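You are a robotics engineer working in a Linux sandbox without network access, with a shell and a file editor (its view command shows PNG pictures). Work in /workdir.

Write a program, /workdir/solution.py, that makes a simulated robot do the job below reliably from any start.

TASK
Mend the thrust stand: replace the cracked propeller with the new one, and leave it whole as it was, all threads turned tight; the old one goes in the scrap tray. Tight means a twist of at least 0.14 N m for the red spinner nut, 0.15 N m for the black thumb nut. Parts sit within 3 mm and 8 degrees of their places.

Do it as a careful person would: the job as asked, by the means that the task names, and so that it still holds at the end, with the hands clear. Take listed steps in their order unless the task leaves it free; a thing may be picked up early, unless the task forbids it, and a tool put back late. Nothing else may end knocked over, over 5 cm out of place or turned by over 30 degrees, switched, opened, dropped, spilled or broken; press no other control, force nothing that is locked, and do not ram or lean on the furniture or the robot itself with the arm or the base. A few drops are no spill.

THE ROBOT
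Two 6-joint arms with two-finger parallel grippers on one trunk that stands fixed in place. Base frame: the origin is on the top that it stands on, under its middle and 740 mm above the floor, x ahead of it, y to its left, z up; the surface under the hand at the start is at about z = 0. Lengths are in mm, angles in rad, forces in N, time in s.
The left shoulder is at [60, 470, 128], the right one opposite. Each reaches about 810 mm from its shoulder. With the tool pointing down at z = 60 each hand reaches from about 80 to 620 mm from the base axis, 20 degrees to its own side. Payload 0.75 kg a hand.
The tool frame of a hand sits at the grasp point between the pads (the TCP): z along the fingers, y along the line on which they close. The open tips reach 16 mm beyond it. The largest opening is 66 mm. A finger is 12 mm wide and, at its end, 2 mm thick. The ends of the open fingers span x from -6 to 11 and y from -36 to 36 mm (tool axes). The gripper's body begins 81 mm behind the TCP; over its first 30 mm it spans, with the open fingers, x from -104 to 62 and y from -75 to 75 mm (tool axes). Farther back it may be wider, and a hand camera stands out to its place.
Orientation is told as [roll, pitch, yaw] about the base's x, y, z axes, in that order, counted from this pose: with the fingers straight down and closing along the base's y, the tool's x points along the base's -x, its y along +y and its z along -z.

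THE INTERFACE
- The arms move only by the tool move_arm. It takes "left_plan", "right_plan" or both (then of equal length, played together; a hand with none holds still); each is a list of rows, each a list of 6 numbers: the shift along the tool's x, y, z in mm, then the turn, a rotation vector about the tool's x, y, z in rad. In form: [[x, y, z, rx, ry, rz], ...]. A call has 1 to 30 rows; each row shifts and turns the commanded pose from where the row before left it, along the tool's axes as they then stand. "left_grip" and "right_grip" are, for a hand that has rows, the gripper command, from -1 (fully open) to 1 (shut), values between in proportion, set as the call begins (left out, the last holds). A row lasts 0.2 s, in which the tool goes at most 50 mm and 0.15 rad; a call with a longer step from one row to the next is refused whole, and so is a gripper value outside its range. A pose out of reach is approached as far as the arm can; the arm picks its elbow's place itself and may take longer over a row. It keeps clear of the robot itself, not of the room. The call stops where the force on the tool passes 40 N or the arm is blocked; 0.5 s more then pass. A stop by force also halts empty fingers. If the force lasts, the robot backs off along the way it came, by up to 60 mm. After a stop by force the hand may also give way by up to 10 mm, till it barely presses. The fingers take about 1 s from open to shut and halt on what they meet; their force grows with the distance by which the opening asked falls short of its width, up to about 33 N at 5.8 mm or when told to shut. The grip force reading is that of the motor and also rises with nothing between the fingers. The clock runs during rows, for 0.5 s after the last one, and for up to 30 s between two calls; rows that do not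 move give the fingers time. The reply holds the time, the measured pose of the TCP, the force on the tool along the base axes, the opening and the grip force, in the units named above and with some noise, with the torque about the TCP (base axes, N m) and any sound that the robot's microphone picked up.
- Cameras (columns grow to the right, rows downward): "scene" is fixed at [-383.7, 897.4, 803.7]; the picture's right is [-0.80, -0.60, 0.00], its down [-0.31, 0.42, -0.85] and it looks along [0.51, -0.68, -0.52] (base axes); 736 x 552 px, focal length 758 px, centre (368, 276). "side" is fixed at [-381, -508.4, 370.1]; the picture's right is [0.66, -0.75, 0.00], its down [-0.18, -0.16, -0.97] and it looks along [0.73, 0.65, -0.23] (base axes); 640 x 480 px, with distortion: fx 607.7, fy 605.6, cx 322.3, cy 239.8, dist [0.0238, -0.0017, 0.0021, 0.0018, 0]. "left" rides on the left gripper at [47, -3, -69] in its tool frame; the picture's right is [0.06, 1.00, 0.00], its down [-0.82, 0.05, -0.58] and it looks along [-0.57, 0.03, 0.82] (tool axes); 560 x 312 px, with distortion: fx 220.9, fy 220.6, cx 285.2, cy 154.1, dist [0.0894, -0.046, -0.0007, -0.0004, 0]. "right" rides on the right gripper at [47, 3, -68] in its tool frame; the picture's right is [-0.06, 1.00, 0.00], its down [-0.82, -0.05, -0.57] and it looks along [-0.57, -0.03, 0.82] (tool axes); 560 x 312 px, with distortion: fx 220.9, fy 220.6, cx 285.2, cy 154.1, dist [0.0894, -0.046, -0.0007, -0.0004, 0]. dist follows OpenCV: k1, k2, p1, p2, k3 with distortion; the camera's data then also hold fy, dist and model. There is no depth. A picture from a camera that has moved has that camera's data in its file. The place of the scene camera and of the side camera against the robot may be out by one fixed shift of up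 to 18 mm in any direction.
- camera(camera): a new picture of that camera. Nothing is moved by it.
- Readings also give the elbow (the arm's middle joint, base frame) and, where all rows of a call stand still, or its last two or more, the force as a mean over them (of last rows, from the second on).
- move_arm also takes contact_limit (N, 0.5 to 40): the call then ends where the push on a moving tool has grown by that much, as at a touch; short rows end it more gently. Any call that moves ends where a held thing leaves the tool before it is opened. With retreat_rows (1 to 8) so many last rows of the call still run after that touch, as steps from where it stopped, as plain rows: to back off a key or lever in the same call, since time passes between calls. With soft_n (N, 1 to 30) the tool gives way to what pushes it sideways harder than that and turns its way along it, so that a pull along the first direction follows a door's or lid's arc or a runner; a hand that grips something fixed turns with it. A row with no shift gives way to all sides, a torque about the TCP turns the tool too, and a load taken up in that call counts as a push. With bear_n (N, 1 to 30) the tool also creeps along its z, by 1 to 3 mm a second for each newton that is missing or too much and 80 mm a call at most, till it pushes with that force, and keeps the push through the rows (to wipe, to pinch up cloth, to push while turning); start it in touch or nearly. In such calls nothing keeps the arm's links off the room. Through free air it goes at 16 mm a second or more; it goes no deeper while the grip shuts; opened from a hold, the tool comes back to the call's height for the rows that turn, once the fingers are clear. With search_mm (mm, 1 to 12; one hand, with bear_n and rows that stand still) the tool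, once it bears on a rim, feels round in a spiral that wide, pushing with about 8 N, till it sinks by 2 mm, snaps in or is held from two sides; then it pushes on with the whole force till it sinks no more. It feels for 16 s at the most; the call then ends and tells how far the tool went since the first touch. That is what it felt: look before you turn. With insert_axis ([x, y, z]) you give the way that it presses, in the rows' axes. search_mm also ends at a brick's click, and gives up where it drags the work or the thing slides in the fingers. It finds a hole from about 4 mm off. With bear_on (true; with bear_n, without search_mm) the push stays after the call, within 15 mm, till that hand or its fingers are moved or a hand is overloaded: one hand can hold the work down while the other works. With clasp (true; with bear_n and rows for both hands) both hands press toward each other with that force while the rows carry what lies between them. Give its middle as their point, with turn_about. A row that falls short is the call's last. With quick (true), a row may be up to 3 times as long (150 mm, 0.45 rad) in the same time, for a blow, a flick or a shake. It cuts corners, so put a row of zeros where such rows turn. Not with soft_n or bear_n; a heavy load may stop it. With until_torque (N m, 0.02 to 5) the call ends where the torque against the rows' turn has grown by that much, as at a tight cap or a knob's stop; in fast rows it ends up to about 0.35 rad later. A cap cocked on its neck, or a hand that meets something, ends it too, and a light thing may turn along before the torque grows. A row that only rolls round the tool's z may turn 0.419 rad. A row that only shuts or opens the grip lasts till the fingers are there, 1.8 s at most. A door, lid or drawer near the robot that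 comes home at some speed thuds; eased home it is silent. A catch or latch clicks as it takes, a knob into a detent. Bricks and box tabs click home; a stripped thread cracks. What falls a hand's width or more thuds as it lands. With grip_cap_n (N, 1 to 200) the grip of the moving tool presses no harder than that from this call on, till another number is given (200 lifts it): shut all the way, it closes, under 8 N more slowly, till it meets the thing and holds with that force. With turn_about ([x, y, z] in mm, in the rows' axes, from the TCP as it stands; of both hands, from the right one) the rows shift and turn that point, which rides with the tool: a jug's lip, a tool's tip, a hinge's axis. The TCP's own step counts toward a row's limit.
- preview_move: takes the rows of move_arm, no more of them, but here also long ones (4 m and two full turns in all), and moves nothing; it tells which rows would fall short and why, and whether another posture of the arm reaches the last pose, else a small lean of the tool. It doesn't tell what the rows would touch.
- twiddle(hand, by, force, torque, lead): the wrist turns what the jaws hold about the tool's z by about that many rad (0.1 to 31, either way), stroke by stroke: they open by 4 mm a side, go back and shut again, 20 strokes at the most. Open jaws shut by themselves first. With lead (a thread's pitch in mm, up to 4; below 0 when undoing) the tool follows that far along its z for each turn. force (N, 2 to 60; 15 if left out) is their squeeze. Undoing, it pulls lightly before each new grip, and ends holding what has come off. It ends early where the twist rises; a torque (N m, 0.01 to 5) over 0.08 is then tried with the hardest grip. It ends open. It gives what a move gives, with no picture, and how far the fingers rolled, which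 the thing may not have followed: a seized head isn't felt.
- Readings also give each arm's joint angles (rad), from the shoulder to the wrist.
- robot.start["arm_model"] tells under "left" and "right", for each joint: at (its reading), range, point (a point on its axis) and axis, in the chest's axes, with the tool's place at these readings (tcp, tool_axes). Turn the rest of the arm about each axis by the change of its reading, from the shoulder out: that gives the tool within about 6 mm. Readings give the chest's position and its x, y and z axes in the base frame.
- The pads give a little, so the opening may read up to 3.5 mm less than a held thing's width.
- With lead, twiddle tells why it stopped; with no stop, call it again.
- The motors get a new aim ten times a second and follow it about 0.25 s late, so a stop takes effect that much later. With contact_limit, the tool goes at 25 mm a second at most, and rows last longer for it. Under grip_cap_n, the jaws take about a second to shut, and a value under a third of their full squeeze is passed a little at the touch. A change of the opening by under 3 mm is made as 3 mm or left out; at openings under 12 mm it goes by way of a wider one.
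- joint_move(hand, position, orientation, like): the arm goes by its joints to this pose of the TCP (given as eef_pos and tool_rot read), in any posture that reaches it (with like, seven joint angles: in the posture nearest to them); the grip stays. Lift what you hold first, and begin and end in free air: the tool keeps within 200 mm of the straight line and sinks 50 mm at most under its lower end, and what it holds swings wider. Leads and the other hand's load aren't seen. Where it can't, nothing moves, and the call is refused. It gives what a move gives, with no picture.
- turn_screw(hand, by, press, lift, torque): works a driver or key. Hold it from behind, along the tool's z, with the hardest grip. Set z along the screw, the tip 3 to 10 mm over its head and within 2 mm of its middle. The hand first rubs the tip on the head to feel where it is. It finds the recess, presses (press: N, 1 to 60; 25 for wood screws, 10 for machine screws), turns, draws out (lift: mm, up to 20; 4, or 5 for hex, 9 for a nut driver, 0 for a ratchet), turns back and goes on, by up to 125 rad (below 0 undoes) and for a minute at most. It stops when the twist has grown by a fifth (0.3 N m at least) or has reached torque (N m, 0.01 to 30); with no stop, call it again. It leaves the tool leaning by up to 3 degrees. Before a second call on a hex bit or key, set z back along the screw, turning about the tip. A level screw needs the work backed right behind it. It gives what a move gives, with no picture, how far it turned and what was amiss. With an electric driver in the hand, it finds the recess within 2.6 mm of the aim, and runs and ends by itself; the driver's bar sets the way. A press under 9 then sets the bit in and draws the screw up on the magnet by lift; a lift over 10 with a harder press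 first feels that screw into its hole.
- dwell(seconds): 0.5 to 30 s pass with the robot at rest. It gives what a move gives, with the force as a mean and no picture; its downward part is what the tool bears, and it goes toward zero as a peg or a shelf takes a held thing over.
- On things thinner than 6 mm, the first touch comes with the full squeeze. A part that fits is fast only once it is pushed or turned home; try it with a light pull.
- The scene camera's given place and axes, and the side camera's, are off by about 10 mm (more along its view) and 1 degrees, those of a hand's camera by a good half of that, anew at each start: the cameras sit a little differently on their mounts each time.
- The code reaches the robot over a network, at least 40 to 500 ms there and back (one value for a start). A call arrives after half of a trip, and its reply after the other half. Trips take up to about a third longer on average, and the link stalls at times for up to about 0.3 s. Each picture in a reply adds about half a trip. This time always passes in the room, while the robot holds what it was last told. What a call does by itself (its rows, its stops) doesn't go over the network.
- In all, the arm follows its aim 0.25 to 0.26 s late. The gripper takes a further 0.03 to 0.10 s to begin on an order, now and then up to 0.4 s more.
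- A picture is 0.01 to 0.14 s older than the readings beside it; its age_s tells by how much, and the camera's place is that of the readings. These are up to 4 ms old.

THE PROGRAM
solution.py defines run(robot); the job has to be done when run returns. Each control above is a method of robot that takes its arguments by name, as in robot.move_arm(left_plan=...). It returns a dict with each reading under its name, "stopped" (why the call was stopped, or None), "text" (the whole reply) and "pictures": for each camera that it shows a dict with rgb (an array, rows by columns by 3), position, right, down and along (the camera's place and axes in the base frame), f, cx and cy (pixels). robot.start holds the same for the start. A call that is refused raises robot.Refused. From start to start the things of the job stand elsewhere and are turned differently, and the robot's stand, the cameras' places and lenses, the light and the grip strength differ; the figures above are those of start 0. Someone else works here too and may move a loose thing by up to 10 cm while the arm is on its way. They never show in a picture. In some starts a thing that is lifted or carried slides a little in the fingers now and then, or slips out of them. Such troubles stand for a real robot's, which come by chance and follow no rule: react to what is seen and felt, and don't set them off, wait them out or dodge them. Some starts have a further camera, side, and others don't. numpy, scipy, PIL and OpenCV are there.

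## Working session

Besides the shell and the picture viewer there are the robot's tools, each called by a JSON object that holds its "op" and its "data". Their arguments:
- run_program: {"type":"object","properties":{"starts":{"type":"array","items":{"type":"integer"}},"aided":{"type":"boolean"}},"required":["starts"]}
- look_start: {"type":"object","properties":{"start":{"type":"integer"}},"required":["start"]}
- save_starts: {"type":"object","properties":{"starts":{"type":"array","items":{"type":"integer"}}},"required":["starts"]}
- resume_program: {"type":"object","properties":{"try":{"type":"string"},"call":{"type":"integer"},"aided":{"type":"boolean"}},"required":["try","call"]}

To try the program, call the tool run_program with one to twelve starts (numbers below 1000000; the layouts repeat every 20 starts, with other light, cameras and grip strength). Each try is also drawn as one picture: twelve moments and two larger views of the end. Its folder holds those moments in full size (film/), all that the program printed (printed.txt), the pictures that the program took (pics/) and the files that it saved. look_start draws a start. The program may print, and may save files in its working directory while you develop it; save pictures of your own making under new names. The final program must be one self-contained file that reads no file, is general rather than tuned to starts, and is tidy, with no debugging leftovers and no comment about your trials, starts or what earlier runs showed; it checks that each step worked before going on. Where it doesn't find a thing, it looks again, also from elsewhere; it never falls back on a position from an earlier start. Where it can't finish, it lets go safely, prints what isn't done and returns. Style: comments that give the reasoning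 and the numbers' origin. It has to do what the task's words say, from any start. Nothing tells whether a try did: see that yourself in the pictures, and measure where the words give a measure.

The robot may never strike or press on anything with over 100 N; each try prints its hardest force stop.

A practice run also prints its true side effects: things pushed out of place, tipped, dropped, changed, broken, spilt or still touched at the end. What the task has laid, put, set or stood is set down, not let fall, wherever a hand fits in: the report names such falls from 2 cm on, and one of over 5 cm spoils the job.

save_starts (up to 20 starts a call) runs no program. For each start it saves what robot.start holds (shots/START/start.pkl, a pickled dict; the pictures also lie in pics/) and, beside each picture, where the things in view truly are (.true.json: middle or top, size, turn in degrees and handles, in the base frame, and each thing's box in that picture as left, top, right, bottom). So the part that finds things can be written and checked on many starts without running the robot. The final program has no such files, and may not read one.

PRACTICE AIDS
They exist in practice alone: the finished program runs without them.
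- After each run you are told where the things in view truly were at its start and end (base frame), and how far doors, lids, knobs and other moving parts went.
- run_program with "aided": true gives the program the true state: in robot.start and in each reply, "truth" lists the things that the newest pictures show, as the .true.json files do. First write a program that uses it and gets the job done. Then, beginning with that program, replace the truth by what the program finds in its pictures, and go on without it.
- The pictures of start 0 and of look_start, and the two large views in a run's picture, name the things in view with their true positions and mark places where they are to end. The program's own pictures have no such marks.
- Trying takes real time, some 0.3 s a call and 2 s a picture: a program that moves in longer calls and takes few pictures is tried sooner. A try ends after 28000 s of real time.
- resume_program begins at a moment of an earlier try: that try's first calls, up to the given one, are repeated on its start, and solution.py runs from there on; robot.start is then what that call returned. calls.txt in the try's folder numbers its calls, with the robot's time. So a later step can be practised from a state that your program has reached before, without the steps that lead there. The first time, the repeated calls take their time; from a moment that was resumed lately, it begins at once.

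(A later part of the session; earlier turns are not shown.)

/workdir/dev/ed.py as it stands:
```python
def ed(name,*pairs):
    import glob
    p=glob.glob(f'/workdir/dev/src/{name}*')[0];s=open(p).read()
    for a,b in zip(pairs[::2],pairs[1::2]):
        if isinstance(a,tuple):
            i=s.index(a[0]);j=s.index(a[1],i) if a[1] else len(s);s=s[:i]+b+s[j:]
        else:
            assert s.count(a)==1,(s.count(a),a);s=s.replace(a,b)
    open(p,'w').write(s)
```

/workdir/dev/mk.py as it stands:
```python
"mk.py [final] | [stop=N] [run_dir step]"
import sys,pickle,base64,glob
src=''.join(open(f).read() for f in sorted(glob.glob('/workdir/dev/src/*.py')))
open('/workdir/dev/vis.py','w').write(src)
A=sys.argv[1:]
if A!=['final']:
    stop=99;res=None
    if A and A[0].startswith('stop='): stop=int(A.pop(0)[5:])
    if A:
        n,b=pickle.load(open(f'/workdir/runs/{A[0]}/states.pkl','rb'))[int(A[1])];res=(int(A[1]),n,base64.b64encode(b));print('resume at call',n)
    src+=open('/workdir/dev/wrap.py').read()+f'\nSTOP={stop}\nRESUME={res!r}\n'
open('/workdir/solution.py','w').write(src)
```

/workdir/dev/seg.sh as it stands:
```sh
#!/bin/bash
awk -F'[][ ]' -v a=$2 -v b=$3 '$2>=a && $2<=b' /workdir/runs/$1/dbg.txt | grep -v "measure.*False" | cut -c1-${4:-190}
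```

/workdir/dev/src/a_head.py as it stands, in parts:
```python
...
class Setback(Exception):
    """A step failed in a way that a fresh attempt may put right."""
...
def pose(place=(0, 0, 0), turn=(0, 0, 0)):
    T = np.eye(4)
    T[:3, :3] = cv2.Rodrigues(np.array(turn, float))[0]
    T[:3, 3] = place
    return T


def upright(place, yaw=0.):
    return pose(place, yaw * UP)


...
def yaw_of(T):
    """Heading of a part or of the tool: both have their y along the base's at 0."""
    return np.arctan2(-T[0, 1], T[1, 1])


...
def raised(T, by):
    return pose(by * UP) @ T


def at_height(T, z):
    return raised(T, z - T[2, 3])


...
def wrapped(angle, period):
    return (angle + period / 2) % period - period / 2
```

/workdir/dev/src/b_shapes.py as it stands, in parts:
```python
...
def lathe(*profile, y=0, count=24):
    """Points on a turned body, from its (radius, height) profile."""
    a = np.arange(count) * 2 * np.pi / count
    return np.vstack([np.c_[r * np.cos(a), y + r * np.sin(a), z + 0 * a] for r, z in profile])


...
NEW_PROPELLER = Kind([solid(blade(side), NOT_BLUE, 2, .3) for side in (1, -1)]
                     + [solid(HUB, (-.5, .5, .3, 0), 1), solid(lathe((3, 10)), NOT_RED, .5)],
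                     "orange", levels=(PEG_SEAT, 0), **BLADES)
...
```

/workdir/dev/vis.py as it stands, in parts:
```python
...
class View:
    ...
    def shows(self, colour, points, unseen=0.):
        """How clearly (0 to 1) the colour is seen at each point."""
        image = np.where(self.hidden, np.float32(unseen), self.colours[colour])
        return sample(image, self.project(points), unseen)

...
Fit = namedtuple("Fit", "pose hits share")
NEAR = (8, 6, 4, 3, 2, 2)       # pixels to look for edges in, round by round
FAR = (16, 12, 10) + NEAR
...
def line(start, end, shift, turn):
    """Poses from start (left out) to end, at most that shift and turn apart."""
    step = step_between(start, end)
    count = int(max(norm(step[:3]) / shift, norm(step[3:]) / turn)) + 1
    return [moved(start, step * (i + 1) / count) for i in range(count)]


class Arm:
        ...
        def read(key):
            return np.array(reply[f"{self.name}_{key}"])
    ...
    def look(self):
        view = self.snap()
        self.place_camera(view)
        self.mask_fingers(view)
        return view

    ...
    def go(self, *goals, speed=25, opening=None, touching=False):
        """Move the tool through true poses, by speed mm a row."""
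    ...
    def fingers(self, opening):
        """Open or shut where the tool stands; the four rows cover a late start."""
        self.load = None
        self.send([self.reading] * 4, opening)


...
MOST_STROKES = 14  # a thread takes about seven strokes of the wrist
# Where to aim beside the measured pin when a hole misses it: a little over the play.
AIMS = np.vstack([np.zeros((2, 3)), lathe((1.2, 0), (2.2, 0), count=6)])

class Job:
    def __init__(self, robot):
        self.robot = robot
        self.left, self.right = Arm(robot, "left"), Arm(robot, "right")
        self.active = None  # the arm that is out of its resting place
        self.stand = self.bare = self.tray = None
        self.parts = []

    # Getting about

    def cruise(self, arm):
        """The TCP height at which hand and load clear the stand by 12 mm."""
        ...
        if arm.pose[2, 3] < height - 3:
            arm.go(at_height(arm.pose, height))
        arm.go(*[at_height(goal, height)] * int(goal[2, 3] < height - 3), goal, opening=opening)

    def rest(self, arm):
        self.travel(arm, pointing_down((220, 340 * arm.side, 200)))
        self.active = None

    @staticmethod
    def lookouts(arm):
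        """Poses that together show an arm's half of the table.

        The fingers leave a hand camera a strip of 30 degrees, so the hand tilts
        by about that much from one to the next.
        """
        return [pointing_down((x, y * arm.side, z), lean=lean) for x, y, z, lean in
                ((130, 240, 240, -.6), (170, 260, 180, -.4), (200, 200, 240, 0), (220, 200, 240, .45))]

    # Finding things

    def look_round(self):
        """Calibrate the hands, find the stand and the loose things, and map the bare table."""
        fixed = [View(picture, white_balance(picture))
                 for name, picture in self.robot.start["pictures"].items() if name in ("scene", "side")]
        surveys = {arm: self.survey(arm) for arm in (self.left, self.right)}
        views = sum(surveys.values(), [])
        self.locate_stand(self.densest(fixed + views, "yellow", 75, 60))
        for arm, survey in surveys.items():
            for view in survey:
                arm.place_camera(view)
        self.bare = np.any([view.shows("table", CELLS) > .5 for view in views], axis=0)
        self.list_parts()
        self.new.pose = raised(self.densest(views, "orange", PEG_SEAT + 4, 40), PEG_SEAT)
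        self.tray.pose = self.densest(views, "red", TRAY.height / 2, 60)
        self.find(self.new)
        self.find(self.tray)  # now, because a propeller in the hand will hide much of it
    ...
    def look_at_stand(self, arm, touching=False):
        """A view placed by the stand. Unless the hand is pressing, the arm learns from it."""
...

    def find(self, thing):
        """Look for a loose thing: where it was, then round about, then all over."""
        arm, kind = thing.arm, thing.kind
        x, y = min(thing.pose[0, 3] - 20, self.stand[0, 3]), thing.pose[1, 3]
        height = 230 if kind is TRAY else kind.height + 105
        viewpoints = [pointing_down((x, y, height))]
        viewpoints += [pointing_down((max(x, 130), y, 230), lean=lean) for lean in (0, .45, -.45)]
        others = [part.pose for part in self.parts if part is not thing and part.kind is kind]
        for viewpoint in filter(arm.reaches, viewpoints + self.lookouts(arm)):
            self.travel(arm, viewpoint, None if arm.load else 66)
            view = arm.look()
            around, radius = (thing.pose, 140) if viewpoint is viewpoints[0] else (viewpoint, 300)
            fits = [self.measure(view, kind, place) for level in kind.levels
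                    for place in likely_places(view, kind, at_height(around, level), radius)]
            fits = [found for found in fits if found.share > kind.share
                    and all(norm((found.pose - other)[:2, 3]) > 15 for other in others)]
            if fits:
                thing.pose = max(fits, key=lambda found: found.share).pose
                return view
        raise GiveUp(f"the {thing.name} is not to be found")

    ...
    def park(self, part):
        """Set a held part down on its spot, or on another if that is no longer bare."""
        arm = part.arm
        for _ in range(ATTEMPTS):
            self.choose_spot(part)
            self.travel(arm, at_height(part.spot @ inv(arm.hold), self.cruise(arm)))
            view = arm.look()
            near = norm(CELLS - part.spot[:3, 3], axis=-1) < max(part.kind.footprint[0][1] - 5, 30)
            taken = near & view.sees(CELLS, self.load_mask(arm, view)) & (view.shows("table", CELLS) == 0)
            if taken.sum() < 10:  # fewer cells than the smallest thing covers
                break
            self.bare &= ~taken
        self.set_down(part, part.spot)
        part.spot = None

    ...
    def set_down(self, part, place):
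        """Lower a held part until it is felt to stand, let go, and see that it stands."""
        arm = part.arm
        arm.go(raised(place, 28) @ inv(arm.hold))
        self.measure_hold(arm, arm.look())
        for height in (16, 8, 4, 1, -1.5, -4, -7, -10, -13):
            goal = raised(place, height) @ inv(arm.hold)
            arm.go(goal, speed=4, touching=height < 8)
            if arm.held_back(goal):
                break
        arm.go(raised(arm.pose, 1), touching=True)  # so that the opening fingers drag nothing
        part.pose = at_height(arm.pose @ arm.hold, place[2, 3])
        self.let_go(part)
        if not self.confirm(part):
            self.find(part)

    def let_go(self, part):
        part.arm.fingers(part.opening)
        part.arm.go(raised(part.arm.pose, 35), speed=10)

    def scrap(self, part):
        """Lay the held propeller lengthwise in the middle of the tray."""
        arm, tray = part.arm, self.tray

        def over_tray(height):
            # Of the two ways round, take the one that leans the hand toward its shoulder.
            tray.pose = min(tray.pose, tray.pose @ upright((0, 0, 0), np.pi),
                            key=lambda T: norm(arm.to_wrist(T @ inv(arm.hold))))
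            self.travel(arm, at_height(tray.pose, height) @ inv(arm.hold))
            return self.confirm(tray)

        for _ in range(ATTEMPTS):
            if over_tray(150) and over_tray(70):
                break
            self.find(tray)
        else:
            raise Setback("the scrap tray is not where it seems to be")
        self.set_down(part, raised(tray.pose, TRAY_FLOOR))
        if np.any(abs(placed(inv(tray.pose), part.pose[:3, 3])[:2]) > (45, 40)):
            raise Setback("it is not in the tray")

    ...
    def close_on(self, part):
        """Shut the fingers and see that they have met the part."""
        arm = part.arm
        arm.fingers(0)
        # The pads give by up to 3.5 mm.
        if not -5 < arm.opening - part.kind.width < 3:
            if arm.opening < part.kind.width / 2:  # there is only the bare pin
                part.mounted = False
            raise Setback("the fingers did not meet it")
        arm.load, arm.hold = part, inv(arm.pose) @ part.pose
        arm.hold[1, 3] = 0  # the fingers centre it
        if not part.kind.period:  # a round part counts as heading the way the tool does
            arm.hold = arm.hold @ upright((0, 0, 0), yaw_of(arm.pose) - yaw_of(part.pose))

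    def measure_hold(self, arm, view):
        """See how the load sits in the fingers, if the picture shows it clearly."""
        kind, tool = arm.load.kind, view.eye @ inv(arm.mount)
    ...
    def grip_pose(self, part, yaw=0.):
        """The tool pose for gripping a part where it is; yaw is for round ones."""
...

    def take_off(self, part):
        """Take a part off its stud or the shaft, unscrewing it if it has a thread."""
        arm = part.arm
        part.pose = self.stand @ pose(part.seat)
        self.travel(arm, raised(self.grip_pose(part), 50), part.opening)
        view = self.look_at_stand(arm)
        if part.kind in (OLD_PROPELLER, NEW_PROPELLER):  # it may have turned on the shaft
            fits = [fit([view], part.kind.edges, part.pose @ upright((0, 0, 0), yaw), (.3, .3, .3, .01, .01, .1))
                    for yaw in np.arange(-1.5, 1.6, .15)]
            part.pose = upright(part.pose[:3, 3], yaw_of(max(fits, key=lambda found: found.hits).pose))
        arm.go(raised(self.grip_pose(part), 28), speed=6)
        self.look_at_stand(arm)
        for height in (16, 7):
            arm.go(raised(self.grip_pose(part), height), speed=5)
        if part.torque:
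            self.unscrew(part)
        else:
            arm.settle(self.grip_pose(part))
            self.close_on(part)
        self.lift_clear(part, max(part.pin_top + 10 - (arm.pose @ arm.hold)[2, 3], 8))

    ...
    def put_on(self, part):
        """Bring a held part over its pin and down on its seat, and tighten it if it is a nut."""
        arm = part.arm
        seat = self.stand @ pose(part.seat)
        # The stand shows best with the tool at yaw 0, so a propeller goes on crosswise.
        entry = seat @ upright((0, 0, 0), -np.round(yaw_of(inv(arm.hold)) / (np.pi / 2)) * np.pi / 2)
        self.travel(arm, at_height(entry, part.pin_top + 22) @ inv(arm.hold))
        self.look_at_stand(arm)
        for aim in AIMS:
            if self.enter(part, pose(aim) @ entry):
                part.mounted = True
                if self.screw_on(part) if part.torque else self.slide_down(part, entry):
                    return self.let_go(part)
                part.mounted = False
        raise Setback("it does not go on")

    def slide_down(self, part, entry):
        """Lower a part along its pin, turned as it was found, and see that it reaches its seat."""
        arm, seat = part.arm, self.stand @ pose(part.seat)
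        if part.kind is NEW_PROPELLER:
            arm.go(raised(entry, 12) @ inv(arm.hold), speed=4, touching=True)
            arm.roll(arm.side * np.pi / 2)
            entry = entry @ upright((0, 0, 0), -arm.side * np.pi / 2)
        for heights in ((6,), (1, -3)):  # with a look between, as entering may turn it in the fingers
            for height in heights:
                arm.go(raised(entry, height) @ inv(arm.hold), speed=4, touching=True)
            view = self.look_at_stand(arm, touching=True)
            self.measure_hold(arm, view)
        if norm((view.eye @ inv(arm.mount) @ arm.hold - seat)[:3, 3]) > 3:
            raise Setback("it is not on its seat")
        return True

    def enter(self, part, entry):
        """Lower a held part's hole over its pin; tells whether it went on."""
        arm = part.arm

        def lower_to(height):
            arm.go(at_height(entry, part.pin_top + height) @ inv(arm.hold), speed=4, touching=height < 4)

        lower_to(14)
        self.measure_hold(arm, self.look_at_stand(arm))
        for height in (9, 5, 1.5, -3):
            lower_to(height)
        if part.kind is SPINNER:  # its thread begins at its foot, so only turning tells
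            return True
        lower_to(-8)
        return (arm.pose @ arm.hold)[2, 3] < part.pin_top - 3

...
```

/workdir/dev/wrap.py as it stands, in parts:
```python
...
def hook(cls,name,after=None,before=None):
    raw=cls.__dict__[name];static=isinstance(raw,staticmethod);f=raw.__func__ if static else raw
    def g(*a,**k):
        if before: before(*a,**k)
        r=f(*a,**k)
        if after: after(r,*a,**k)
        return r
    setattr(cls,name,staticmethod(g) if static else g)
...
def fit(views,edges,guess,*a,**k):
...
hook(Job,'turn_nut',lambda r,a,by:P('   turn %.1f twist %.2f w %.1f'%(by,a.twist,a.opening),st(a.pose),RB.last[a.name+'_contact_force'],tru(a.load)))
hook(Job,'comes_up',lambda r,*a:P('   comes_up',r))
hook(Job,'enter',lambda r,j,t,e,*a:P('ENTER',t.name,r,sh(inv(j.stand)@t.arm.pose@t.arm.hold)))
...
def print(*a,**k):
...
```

View /tmp/m.png

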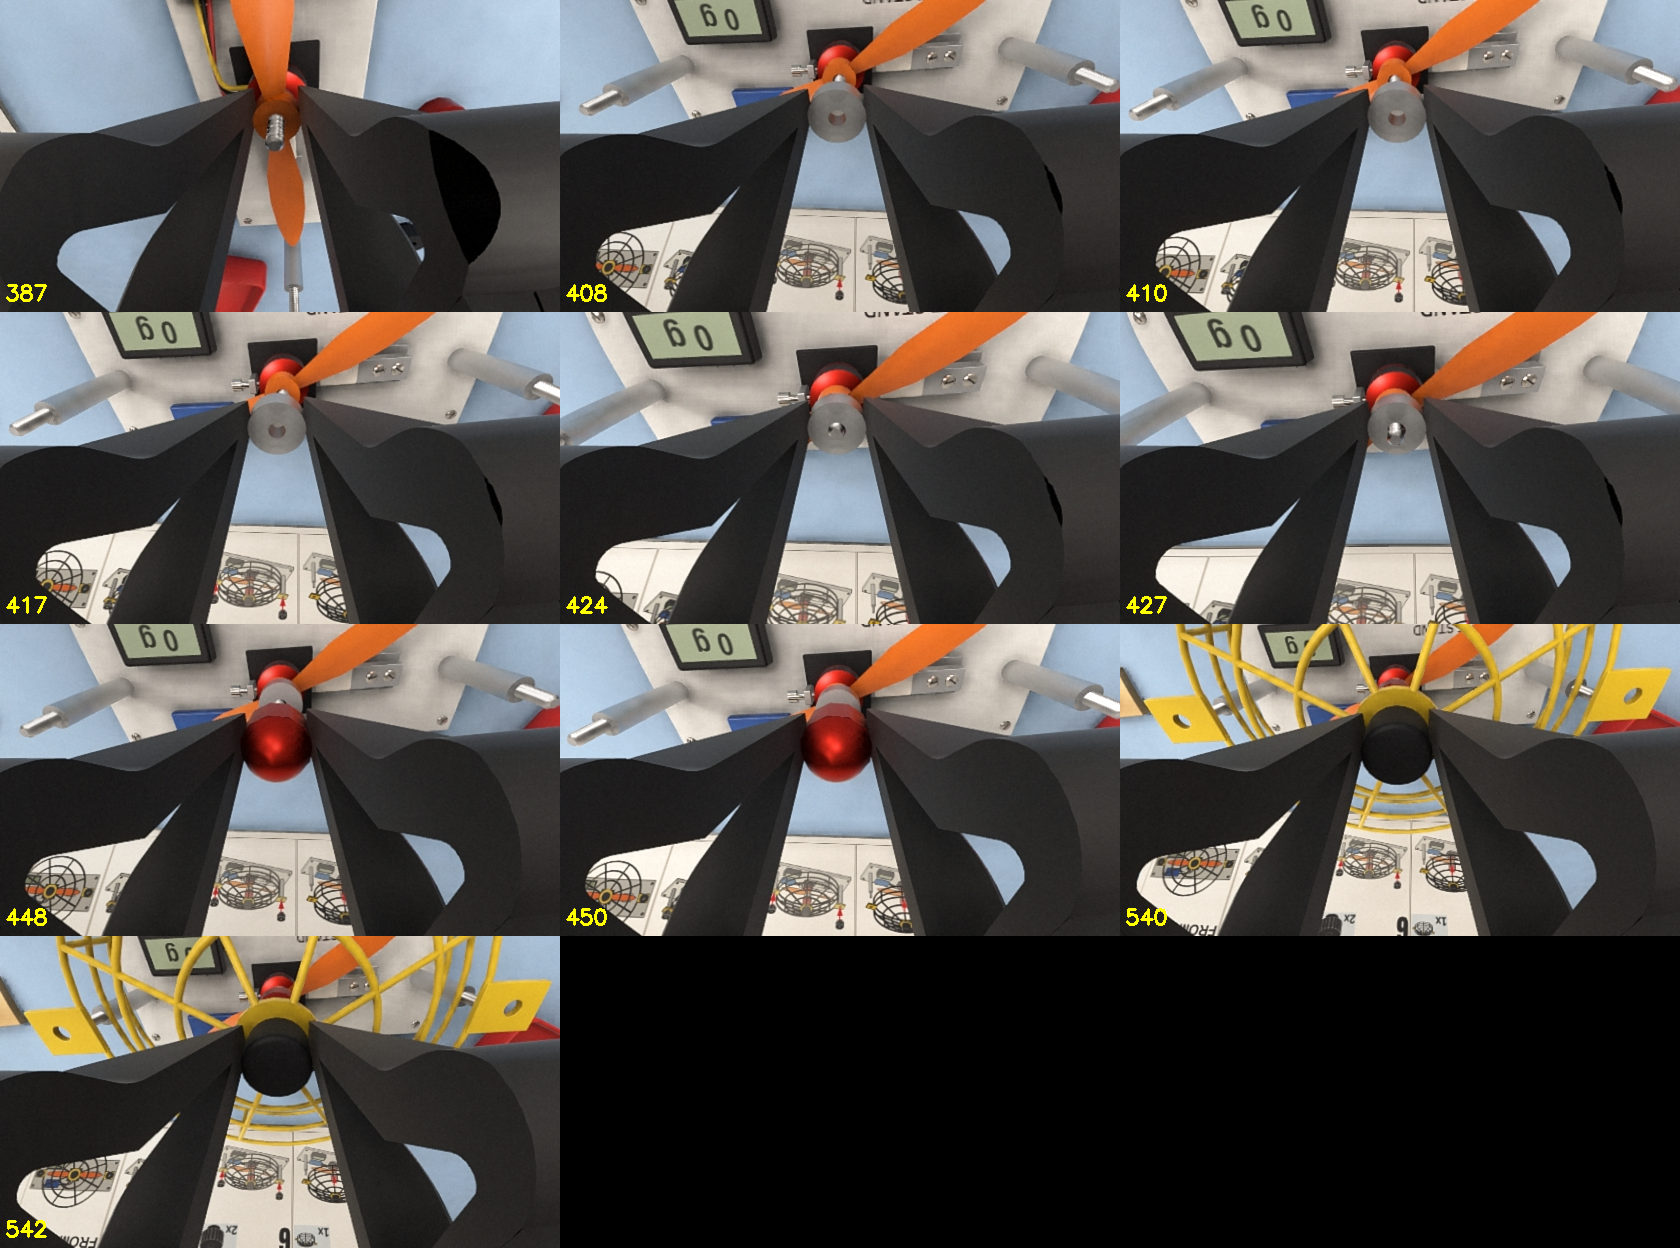

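```bash
cd /workdir/dev; export OMP_NUM_THREADS=1 OPENBLAS_NUM_THREADS=1; cat > en.py <<'E'
import re,glob,sys,numpy as np
np.set_printoptions(precision=1,suppress=True,linewidth=200)
from vis import AIMS
rows=[]
for d in sorted(sum((glob.glob(f'../runs/{p}*/dbg.txt') for p in sys.argv[1:]),[])):
    es=[];k=0
    for l in open(d):
        if '== put_on' in l: k=0
        m=re.search(r'go (.) \[.*?\] e \[(.*?)\]',l)
        if m: es.append([float(x) for x in m[2].split()]);h=m[1]
        m=re.search(r'ENTER (.*) (True|False)',l)
        if m:
            e=np.array(es[-6:] if 'spinner' not in m[1] else es[-5:]+[[0,0,0]]);e[:,:2]+=AIMS[k][:2]
            rows.append((d.split('/')[2][9:],h,m[1][-7:] if 'thumb' not in m[1] else 'nut',k,m[2]=='True',e));k+=1
for r in rows:
    if not r[4] or r[3]: print(*r[:5],*r[5][2:6])
for h in 'lr':
  for nm in sorted({r[2] for r in rows}):
    E=np.array([r[5] for r in rows if r[1]==h and r[2]==nm and r[3]==0])
    if len(E): print(h,nm,len(E),'mean',*E.mean(0)[1:5],'sd',*E.std(0)[1:5])
E
python en.py 021 022
```

```text
22 r opeller 0 False [ 1.  -1.4 -3.5] [ 0.8 -1.1 -0.4] [ 0.9 -0.3  3.9] [1.2 0.7 8.7]
22 r opeller 1 True [ 0.  -0.4 -1.3] [-0.5 -0.3 -1.5] [-0.3 -0.2  1.5] [-0.4  0.3 -0. ]
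40 r opeller 0 False [-0.6 -0.4 -3.8] [0.9 0.3 4.4] [1.  0.4 4.7] [1.  0.5 9.7]
40 r opeller 1 False [ 0.5 -0.3  0.6] [ 0.2 -0.7  1.6] [0.5 0.5 4.7] [0.4 0.5 9.7]
40 r opeller 2 False [1.8 1.5 1.6] [1.6 0.2 1.7] [2.  1.5 4.8] [2.  1.9 9.7]
40 r opeller 3 False [ 1.2  0.9 -2.7] [0.5 0.9 2.8] [1.4 1.9 4.7] [1.5 2.3 9.7]
40 r opeller 4 False [-1.1  1.3  1.5] [0.1 2.3 3.4] [0.  1.8 4.6] [-0.1  1.6  9.5]
40 r opeller 5 True [-1.  -0.2 -3.6] [-1.2 -0.6 -0.3] [-0.9 -0.4  0.2] [-1.  -0.3 -1.2]
40 l washer 0 False [ 0.5  0.8 -1. ] [-0.8 -0.6  1.2] [-0.3 -1.3  3.7] [-0.1 -1.8  8.7]
40 l washer 1 False [0.2 0.1 0.9] [ 1.3  0.6 -0.8] [1.4 0.1 3.6] [ 1.8 -0.4  8.5]
40 l washer 2 False [1.4 0.  0.4] [ 1.7 -0.7  0.2] [ 1.8 -1.1  3.5] [ 1.9 -1.3  8.4]
40 l washer 3 True [ 1.   1.1 -0.3] [ 0.6  1.9 -0.3] [0.6 0.7 2.8] [0.1 0.6 0.9]
40 l ner nut 1 True [-0.8 -0.8 -1.8] [ 0.5  0.  -0.3] [0.4 0.4 1.8] [0. 0. 0.]
44 r washer 0 False [ 0.9 -0.7 -0.7] [ 0.6 -0.1  0.1] [0.6 0.1 4.6] [0.7 1.1 9.6]
44 r washer 1 True [-0.7 -1.3 -2.5] [-0.2  0.2 -0. ] [-0.2  0.5  4. ] [-0.5  0.9  2.3]
56 l nut 0 False [-1.   0.4 -2.1] [0.3 0.3 0.2] [ 0.6 -0.4  4. ] [ 0.7 -0.8  8.9]
56 l nut 1 True [ 0.7 -0.8  0. ] [ 0.  -0.6  0.5] [-0.1 -0.7  3.3] [-1.2 -0.3  1.2]
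56 r nut 0 False [-0.4  0.4  0.2] [ 1.6 -0.2  0.2] [1.7 0.  3.8] [1.9 0.5 8.9]
56 r nut 1 False [ 0.5  0.7 -0.6] [0.6 0.9 0.6] [0.6 0.9 3.7] [0.8 1.2 8.6]
56 r nut 2 False [1.8 0.5 1.1] [ 1.7 -0.1  0.8] [ 1.8 -0.2  3.7] [1.9 0.1 8.6]
56 r nut 3 False [0.5 1.  0.3] [0.3 2.1 0.6] [0.7 2.2 3.7] [0.9 2.4 8.7]
56 r nut 4 False [-0.4  2.5  1.4] [-0.4  2.   1. ] [-0.4  1.7  3.6] [-0.2  1.9  8.7]
56 r nut 5 True [-0.6  1.2  0.9] [-1.6  0.   0.8] [-1.7 -0.7 -0. ] [-1.6 -0.8  0.6]
57 r washer 0 False [ 0.1 -1.4 -1.9] [ 0.8 -0.3  0.7] [0.9 0.1 4. ] [1.5 1.3 8.8]
57 r washer 1 True [0.1 1.  1.7] [ 0.1  1.  -0.2] [0.1 1.1 2.8] [-0.4  0.8 -0. ]
58 r opeller 0 False [0.5 0.3 1.1] [1.  1.  0.6] [1.2 1.2 5.1] [ 1.2  1.3 10. ]
58 r opeller 1 True [ 0.6  0.6 -0.3] [ 0.  -0.3  0.2] [-0.5 -0.5 -0.8] [-0.7  0.1 -1.1]
l guard 2 mean [ 0.6  0.2 -0.5] [ 1.1  0.8 -0.9] [ 0.7 -0.  -1.2] [ 0.8  0.5 -0.2] sd [1.2 0.2 0.7] [0.  0.6 0.2] [0.7 0.2 0.4] [0.5 0.  0.8]
l ner nut 2 mean [-0.3 -0.7  0.3] [ 0.1  0.4 -2.5] [-0.4  0.2 -1.1] [-0.1  0.1  2.8] sd [0.4 0.4 1.1] [0.4 0.1 0.7] [0.1 0.6 0.7] [0.2 0.1 0. ]
l nut 17 mean [-0.1 -0.4  0.2] [-0.2 -0.2 -0. ] [-0.1 -0.1 -0.3] [-0.1 -0.1  0.3] sd [0.6 0.6 1.2] [0.4 0.6 1.3] [0.5 0.4 0.7] [0.4 0.4 1.3]
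l washer 2 mean [ 1.2 -0.6  0.5] [ 1.1  0.1 -0.2] [ 0.2 -0.2  0.7] [-0.1 -0.8  1.5] sd [0.4 0.3 0.5] [0.7 0.7 0.8] [1.  0.4 0.6] [0.2 0.6 2.2]
r guard 16 mean [-0.2  0.4 -0.7] [-0.2  0.1 -0.3] [-0.1  0.1 -0.4] [0.  0.3 0. ] sd [0.5 0.7 1.3] [0.5 0.4 0.7] [0.5 0.5 1. ] [0.3 0.4 1.2]
r ner nut 16 mean [ 0.1  0.2 -0.3] [-0.   0.2 -0.1] [-0.1  0.2 -0.3] [-0.1 -0.1  2.2] sd [0.5 0.8 0.8] [0.6 0.5 0.9] [0.2 0.4 0.8] [0.3 0.2 0.4]
r nut 17 mean [ 0.3  0.1 -0.5] [ 0.   0.2 -0.2] [-0.1  0.1 -0.2] [0.  0.1 0.4] sd [0.6 0.6 0.9] [0.5 0.4 0.4] [0.7 0.4 0.7] [0.5 0.4 1.2]
r opeller 19 mean [ 0.5 -0.  -0.8] [ 0.1 -0.1 -0.7] [ 0.2  0.2 -0.3] [0.2 0.2 1.1] sd [0.8 0.5 1.3] [0.6 0.6 1.4] [0.5 0.5 1.4] [0.5 0.5 1.9]
r washer 17 mean [ 0.4  0.4 -0.2] [ 0.2 -0.  -0.4] [-0.  -0.1 -0. ] [-0.   0.2  0.8] sd [0.8 0.5 0.8] [0.5 0.6 1.1] [0.4 0.3 0.8] [0.4 0.3 1.5]
```

```bash
cd /workdir/dev; export OMP_NUM_THREADS=1 OPENBLAS_NUM_THREADS=1; cat > en2.py <<'E'
import io,contextlib,cv2
with contextlib.redirect_stdout(io.StringIO()): from en import *
from scipy.optimize import minimize
ims=[]
for nm in('opeller','washer','nut','guard',None):
    R=[r for r in rows if (r[2]==nm if nm else r[2] not in('ner nut',))]
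    P=np.array([(r[5][3,:2]+r[5][4,:2])/2 for r in R]);ok=np.array([r[4] and r[5][5,2]<3 for r in R]);rub=np.array([r[5][4,2]>2 for r in R])
    def nll(p):
        z=(p[2]-np.linalg.norm(P-p[:2],axis=1))/.2
        return np.logaddexp(0,-z*(2*ok-1)).sum()+(p[:2]**2).sum()
    print(nm,len(R),(~ok).sum(),np.round(minimize(nll,[0,0,1.]).x,2).tolist())
    im=np.full((320,320,3),255,np.uint8);cv2.circle(im,(160,160),60,(200,200,200));cv2.line(im,(0,160),(320,160),(200,200,200));cv2.line(im,(160,0),(160,320),(200,200,200))
    for p,o,b in zip(P,ok,rub): cv2.circle(im,(int(160+60*p[0]),int(160-60*p[1])),3,((0,160,0) if not b else (255,0,0)) if o else (0,0,255),-1)
    cv2.putText(im,str(nm),(5,20),0,.6,0);ims.append(im)
cv2.imwrite('/tmp/m.png',np.hstack(ims))
E
python en2.py 021 022
```

```text
opeller 26 7 [-0.53, 0.18, 1.28]
washer 24 6 [-0.48, 0.73, 1.36]
nut 40 6 [-0.65, -0.25, 1.57]
guard 18 2 [0.09, -0.12, 1.08]
None 108 21 [-0.63, 0.16, 1.39]
```

View /tmp/m.png

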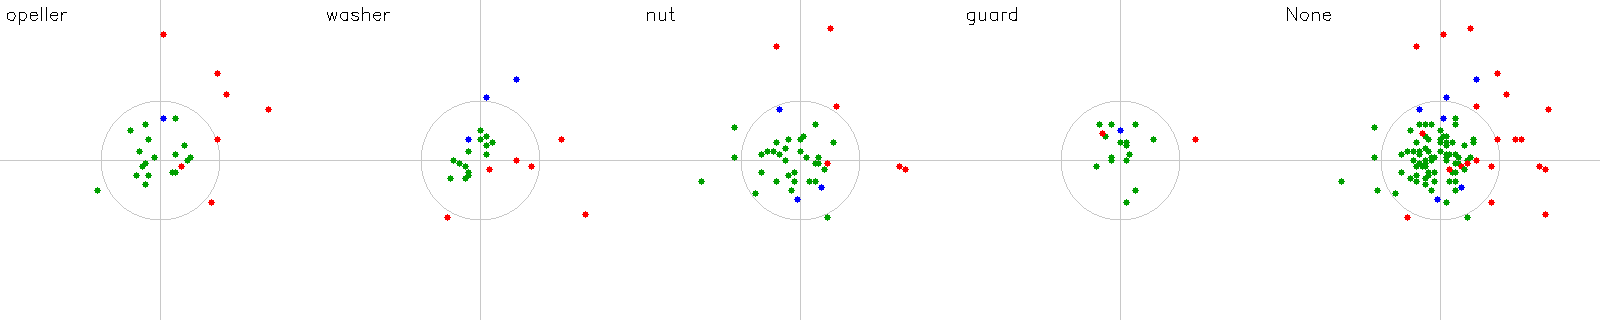

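```bash
cd /workdir/dev; export OMP_NUM_THREADS=1 OPENBLAS_NUM_THREADS=1; grep -hE "confirm" -B1 ../runs/022_*/dbg.txt | grep -v "^--" | paste - - | sed -E 's/.*hits ([0-9]+) share ([0-9.]+).*confirm (left |right )?(.*) (True|False).*/\4 \5 \2 \1/' | sort | awk '{k=$1$(NF-2); n[k]++; if(n[k]<=4) print}' ; grep -h "found scrap" ../runs/022_*/dbg.txt; for s in 57; do awk '/== screw_on/{p=1;printf "\n%s %s:",$5,$6} /####/{p=0} p&&/ turn /{printf " %s/%s",$4,$6} p&&/comes_up/{printf " up=%s",$4}' ../runs/022_start$s/dbg.txt | sed 's/ 2.0\/0.0[0-9]//g; s/ 1.9\/0.0[0-9]//g' | cut -c1-330; echo; done
```

```text
cracked propeller True 0.45 84
cracked propeller True 0.45 89
cracked propeller True 0.46 92
cracked propeller True 0.47 87
guard True 0.63 345
guard True 0.63 430
guard True 0.64 382
guard True 0.64 409
new propeller True 0.47 115
new propeller True 0.47 119
new propeller True 0.49 117
new propeller True 0.49 123
scrap tray False 0.19 29
scrap tray False 0.20 31
scrap tray False 0.20 32
scrap tray True 0.61 68
scrap tray True 0.75 118
scrap tray True 0.76 119
scrap tray True 0.77 111
spinner nut True 0.59 64
spinner nut True 0.62 67
spinner nut True 0.66 69
spinner nut True 0.68 74
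thumb nut True 0.74 93
thumb nut True 0.77 97
thumb nut True 0.78 98
thumb nut True 0.85 106
washer False 0.00 0
washer True 0.68 64
washer True 0.79 74
washer True 0.80 75
washer True 0.81 76
[45 61] found scrap tray [269.1 313.3  -0.2   0.    0.    7.4] 
[45 68] found scrap tray [227.2 221.2  -0.4   0.    0.    7.7] 
[45 60] found scrap tray [296.5 234.1   0.1   0.    0.  -73.3] 
[45 66] found scrap tray [243.2 258.9   0.2   0.    0.   36.6] 
[45 64] found scrap tray [264.7 255.6   0.3   0.    0.   12.5] 
[45 60] found scrap tray [279.8 263.   -0.1   0.    0.   -1.7] 
[45 56] found scrap tray [222.1 217.9  -0.5   0.    0.  -10.9] 
[358 544] found scrap tray [221.4 218.1   0.3   0.    0.  -11.2] 
[362 554] found scrap tray [221.6 218.    0.    0.    0.  -11.2] 
[366 564] found scrap tray [221.5 218.    0.1   0.    0.  -11.2] 
[45 67] found scrap tray [224.8 190.2  -1.5   0.    0.    3.6] 
[45 71] found scrap tray [198.8 239.8   0.5   0.    0.   -9.5] 
[47 62] found scrap tray [436.6 240.7  -3.9   0.    0.  -21.7] 
[45 74] found scrap tray [197.3 215.9  -0.6   0.    0.   13.8] 
[45 68] found scrap tray [333.6 235.1  -0.2   0.    0.  -79.6] 

spinner nut: up=False 0.4/0.06 0.4/0.05 0.4/0.04 0.4/0.07 0.4/0.07 0.4/0.03 0.4/0.07 0.4/0.10 0.4/0.08 0.3/0.12 0.4/0.27 0.1/0.16 0.1/0.05 0.1/0.51
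left thumb: 3.9/0.04 up=False 2.0/0.12 0.4/0.11 0.4/0.08 0.4/0.05 0.4/0.05 0.4/0.08 0.4/0.05 0.4/0.07 0.4/0.06 0.4/0.06 0.4/0.06 0.4/0.08 0.4/0.17 0.4/0.41 0.1/0.50
right thumb: 2.1/0.08 up=False 0.4/0.08 0.4/0.04 0.4/0.02 0.4/0.03 0.4/0.06 0.4/0.07 0.4/0.06 0.4/0.05 0.4/0.05 0.3/0.04 0.4/0.19 0.4/0.32 0.1/0.16 0.1/0.29
```

```bash
cd /workdir/dev; export OMP_NUM_THREADS=1 OPENBLAS_NUM_THREADS=1; ./seg.sh 022_start54 353 372 2>/dev/null | cut -c1-150 | grep -v "share 0.[01][0-8]" || bash seg.sh 022_start54 353 372 | cut -c1-150
```

```text
[353 534]       go l [316.7 -96.1 107.6  -0.1 -24.2 -90.6] e [-1.8  1.  -3.1] [ 0.3  0.1 -0.1] F [-2.6, 4.1, -0.7] w 16.9 
[353 534] == scrap cracked propeller
[354 536]       go l [315.  -95.2 121.5  -0.2 -23.8 -90.6] e [-0.1  0.9  1.5] [-0.   0.  -0.1] F [0.6, -0.1, -0.7] w 16.9 
[355 539]       go l [ 223.   222.9  170.6   -0.1  -24.2 -100.8] e [-1.8  0.4  5.5] [-1.4 -0.6 -0.2] F [1.5, -1.4, 1.2] w 16.9 
[356 539]    measure [222.7 221.   -1.6   0.1  -0.  -11.1] hits 29 share 0.19
[356 539]    confirm scrap tray False 
[357 544]       go l [202.1 217.9 230.    0.    0.    0. ] e [-0.2  1.7 -2. ] [-0.3 -0.   0.1] F [-0.6, 2.1, -1.0] w 16.9 
[358 544]    measure [221.4 218.1   0.3   0.1  -0.1 -11.2] hits 188 share 0.69
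[358 544]    measure [221.4 218.1   0.4   0.   -0.  -11.2] hits 188 share 0.69
[358 544]    measure [221.4 218.1   0.3   0.1  -0.1 -11.2] hits 188 share 0.69
[358 544]    measure [221.3 218.1   0.4   0.   -0.  -11.3] hits 187 share 0.69
[358 544] found scrap tray [221.4 218.1   0.3   0.    0.  -11.2] 
[359 549]       go l [ 222.4  223.1  170.6   -0.1  -24.2 -101.2] e [ 0.3 -1.3  1.8] [-0.6 -0.1  0.1] F [-0.5, -0.3, 1.1] w 16.9 
[360 549]    measure [221.9 221.4  -0.9   0.1   0.  -11.3] hits 31 share 0.20
[360 549]    confirm scrap tray False 
[361 554]       go l [201.4 218.1 230.    0.    0.    0. ] e [ 0.1  1.5 -1.3] [0.1 0.1 0.1] F [-1.2, 2.2, -1.5] w 16.9 
[362 554]    measure [221.5 218.1   0.1   0.1  -0.  -11.2] hits 190 share 0.70
[362 554]    measure [221.5 218.1   0.1   0.1  -0.  -11.2] hits 190 share 0.69
[362 554]    measure [221.5 218.1   0.1   0.1  -0.  -11.2] hits 191 share 0.70
[362 554]    measure [221.6 218.    0.    0.2  -0.  -11.2] hits 191 share 0.70
[362 554] found scrap tray [221.6 218.    0.    0.    0.  -11.2] 
[363 559]       go l [ 222.6  223.   170.6   -0.1  -24.2 -101.2] e [ 1.2 -1.3  0.6] [-0.3 -0.1 -0.3] F [-0.2, -0.8, 1.4] w 16.9 
[364 559]    measure [222.2 221.4  -1.2   0.1  -0.  -11.4] hits 32 share 0.20
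[364 559]    confirm scrap tray False 
[365 564]       go l [201.6 218.  230.    0.    0.    0. ] e [-0.9  1.2 -1.9] [ 0.2 -0.  -0.1] F [-0.7, 1.8, -1.2] w 16.9 
[366 564]    measure [221.4 218.    0.2   0.1  -0.1 -11.2] hits 188 share 0.69
[366 564]    measure [221.4 218.1   0.2   0.1  -0.1 -11.2] hits 188 share 0.69
[366 564]    measure [221.4 218.1   0.2   0.1  -0.1 -11.2] hits 188 share 0.69
[366 564]    measure [221.5 218.    0.1   0.1  -0.1 -11.2] hits 188 share 0.69
[366 564] found scrap tray [221.5 218.    0.1   0.    0.  -11.2] 
[367 569]       go l [ 222.5  223.   170.6   -0.1  -24.2 -101.2] e [ 0.8 -1.2  1.3] [-0.4  0.1  0.1] F [0.5, -1.0, 0.9] w 16.9 
[368 569]    measure [212.  220.9  -3.4   0.2   0.  -12. ] hits 128 share 0.82
[368 569]    confirm scrap tray True 
[369 571]       go l [ 213.1  225.9   90.6   -0.1  -24.2 -101.9] e [ 1.1 -1.4  1.4] [-0.3 -0.2  0.3] F [0.6, 0.2, 1.1] w 16.9 
[370 571]    measure [210.4 217.7  -2.9  -0.1  -0.  -12.6] hits 100 share 0.87
[370 571]    confirm scrap tray True 
[371 572]       go l [ 211.6  222.6   49.7   -0.1  -24.2 -102.6] e [ 0.2 -1.8  1.1] [-0.1 -0.2  0.1] F [1.0, -0.3, 0.7] w 16.9 
[372 572]    hold cracked propeller [  6.1   0.   20.4 -23.4   0.4 -88.1] hits 61 share 0.35 world [-111.   316.9   30.5   -0.7   -0.4  -13.8] 
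```

```bash
cd /workdir/dev; export OMP_NUM_THREADS=1 OPENBLAS_NUM_THREADS=1; cat > t2.py <<'E'
from ed import ed
ed('e_',
('# Where to aim beside','\n\n\nclass Job'),'''# Where to aim beside the measured pin, try by try: the rings are a little over the play
# apart, and their middle makes up for the fits' bias of 0.4 mm along the camera's view.
AIMS = np.vstack([np.zeros((2, 3)), lathe((-1.1, 0), (1.1, 0), (-2, 0), (2, 0), count=3)]) - (.4, 0, 0)''',
('    @staticmethod\n    def measure(view','    def find(self'),'''    @staticmethod
    def measure(view, kind, guess, reaches=NEAR):
        """Fit a standing thing close to the guess; the share is 0 if too little of it shows."""
        T, hits, share = fit([view], kind.edges, guess, (5, 5, 3, .01, .01, .1 if kind.period else 1e-4), reaches)
        return Fit(upright(T[:3, 3], yaw_of(T)), hits, share * (hits > 35))

    def confirm(self, thing):
        """Look whether a thing is where it should be, and measure it anew.

        Clutter is unlikely at just that place, so fewer edges will do than in a search.
        """
        view = thing.arm.look()
        for reaches in (NEAR, FAR):
            found = self.measure(view, thing.kind, thing.pose, reaches)
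            if found.share > .7 * thing.kind.share:
                thing.pose = found.pose
                return True
        return False

''',
'''                    return self.let_go(part)
                part.mounted = False
        raise Setback("it does not go on")
''','''                    break
                part.mounted = False
        else:
            raise Setback("it does not go on")
        self.let_go(part)
        # It spins freely until the spinner nut is on; 0.1 rad are within the 8 degrees allowed.
        if part.kind is NEW_PROPELLER and abs(self.turn_on_shaft(part, self.look_at_stand(arm))) > .1:
            raise Setback("it has turned on the shaft")
''',
('        for heights in ((6,), (1, -3))','    def enter'),'''        for height in (5, 0):  # with a look between, as entering may turn it in the fingers
            for push in (0,) if height else (-1, 3):
                arm.go(raised(entry, height - push) @ inv(arm.hold), speed=4, touching=True)
            view = self.look_at_stand(arm, touching=True)
            self.measure_hold(arm, view)
            if (view.eye @ inv(arm.mount) @ arm.hold - entry)[2, 3] > height + 3.5:
                return False
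        return True

''',
'''        arm, seat = part.arm, self.stand @ pose(part.seat)
        if part.kind is NEW_PROPELLER:''','''        arm = part.arm
        if part.kind is NEW_PROPELLER:''',
'''"""Lower a part along its pin, turned as it was found, and see that it reaches its seat."""''','''"""Lower a part along its pin, turned as the old one was; tells whether it reaches its seat."""''',
('            fits = [fit([view], part.kind.edges, part.pose @ upright','        arm.go(raised(self.grip_pose(part), 28)'),'''            part.pose = part.pose @ upright((0, 0, 0), self.turn_on_shaft(part, view))
''',
'''    def take_off(self, part):''','''    def turn_on_shaft(self, propeller, view):
        """How far a propeller on the shaft is turned from the stand's long side."""
        fits = [fit([view], propeller.kind.edges, self.stand @ upright(propeller.seat, yaw),
                    (.3, .3, .3, .01, .01, .1)) for yaw in np.arange(-1.5, 1.6, .15)]
        return wrapped(yaw_of(inv(self.stand) @ max(fits, key=lambda found: found.hits).pose), np.pi)

    def take_off(self, part):''',
('        arm.go(raised(arm.pose, 1), touching=True)  # so','        self.let_go(part)\n        if not self.confirm'),'''        part.pose = at_height(arm.pose @ arm.hold, place[2, 3])
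''',
('    def let_go','    def scrap'),'''    @staticmethod
    def let_go(part):
        arm = part.arm
        arm.go(raised(arm.pose, 1), touching=True)  # so that the opening fingers drag nothing
        arm.fingers(part.opening)
        arm.go(raised(arm.pose, 35), speed=10)

''')
s=open('wrap.py').read()
s=s.replace("hook(Job,'comes_up'","hook(Job,'slide_down',lambda r,*a:P('SLIDE',r))\nhook(Job,'turn_on_shaft',lambda r,*a:P('   onshaft',r))\nhook(Job,'comes_up'")
open('wrap.py','w').write(s)
E
python t2.py; python mk.py; python -c "import vis;print(vis.AIMS.round(1).tolist())"; grep -h -B1 "hold" ../runs/022_*/dbg.txt | grep -E "hold (new|washer|guard)" | sed -E 's/.*hold ([a-z]+).*world \[ *([-0-9.]+) +([-0-9.]+) +([-0-9.]+).*/\1 \2 \3 \4/' | awk '$2*$2+$3*$3<25{s=($1=="new")?50:($1=="guard")?36:60; if($4-s<12) printf "%s %.1f\n",$1,$4-s}' | sort -k1,1 -k2n | awk '{if($1!=p) printf "\n%s",$1; p=$1; printf " %s",$2}'
```

```text
[[-0.4, 0.0, 0.0], [-0.4, 0.0, 0.0], [-1.5, 0.0, 0.0], [0.1, -1.0, 0.0], [0.2, 1.0, 0.0], [0.7, 0.0, 0.0], [-0.9, 1.0, 0.0], [-1.0, -1.0, 0.0], [-2.4, 0.0, 0.0], [0.6, -1.7, 0.0], [0.6, 1.7, 0.0], [1.6, 0.0, 0.0], [-1.4, 1.7, 0.0], [-1.4, -1.7, 0.0]]

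guard -0.2 -0.2 -0.1 0.0 0.1 0.1 0.1 0.1 0.2 0.4 0.7 4.2 5.6 5.8 5.9 6.0 6.3 6.3 6.3 6.4 7.1 8.9 11.4 11.8
new 0.2 0.5 0.8 1.0 1.2 1.4 1.4 1.5 1.6 1.6 1.6 2.1 3.7 5.0 5.1 5.2 5.4 5.8 5.8 6.1 7.0 7.1 7.3 7.6
washer 0.6 0.9 1.0 1.0 1.1 1.1 1.1 1.2 1.3 1.3 1.4 1.4 5.6 5.7 5.8 6.0 6.1 6.2 6.6 7.6 7.7 8.1 8.2 8.7
```

```bash
cd /workdir/dev; export OMP_NUM_THREADS=1 OPENBLAS_NUM_THREADS=1; cat > t2.py <<'E'
from ed import ed
ed('e_',
('        for height in (5, 0):','    def enter'),'''
        def gap_after(*heights):
            for height in heights:
                arm.go(raised(entry, height) @ inv(arm.hold), speed=4, touching=True)
            view = self.look_at_stand(arm, touching=True)
            self.measure_hold(arm, view)  # entering may have turned it in the fingers
            return norm((view.eye @ inv(arm.mount) @ arm.hold - entry)[:3, 3])

        # A guard with one tab caught on top of its stud stays 11 mm up.
        return gap_after(4) < 9 and gap_after(0, -3) < 3.5

''')
E
python t2.py; python mk.py; python -c "import vis"
```

```text
(no output)
```

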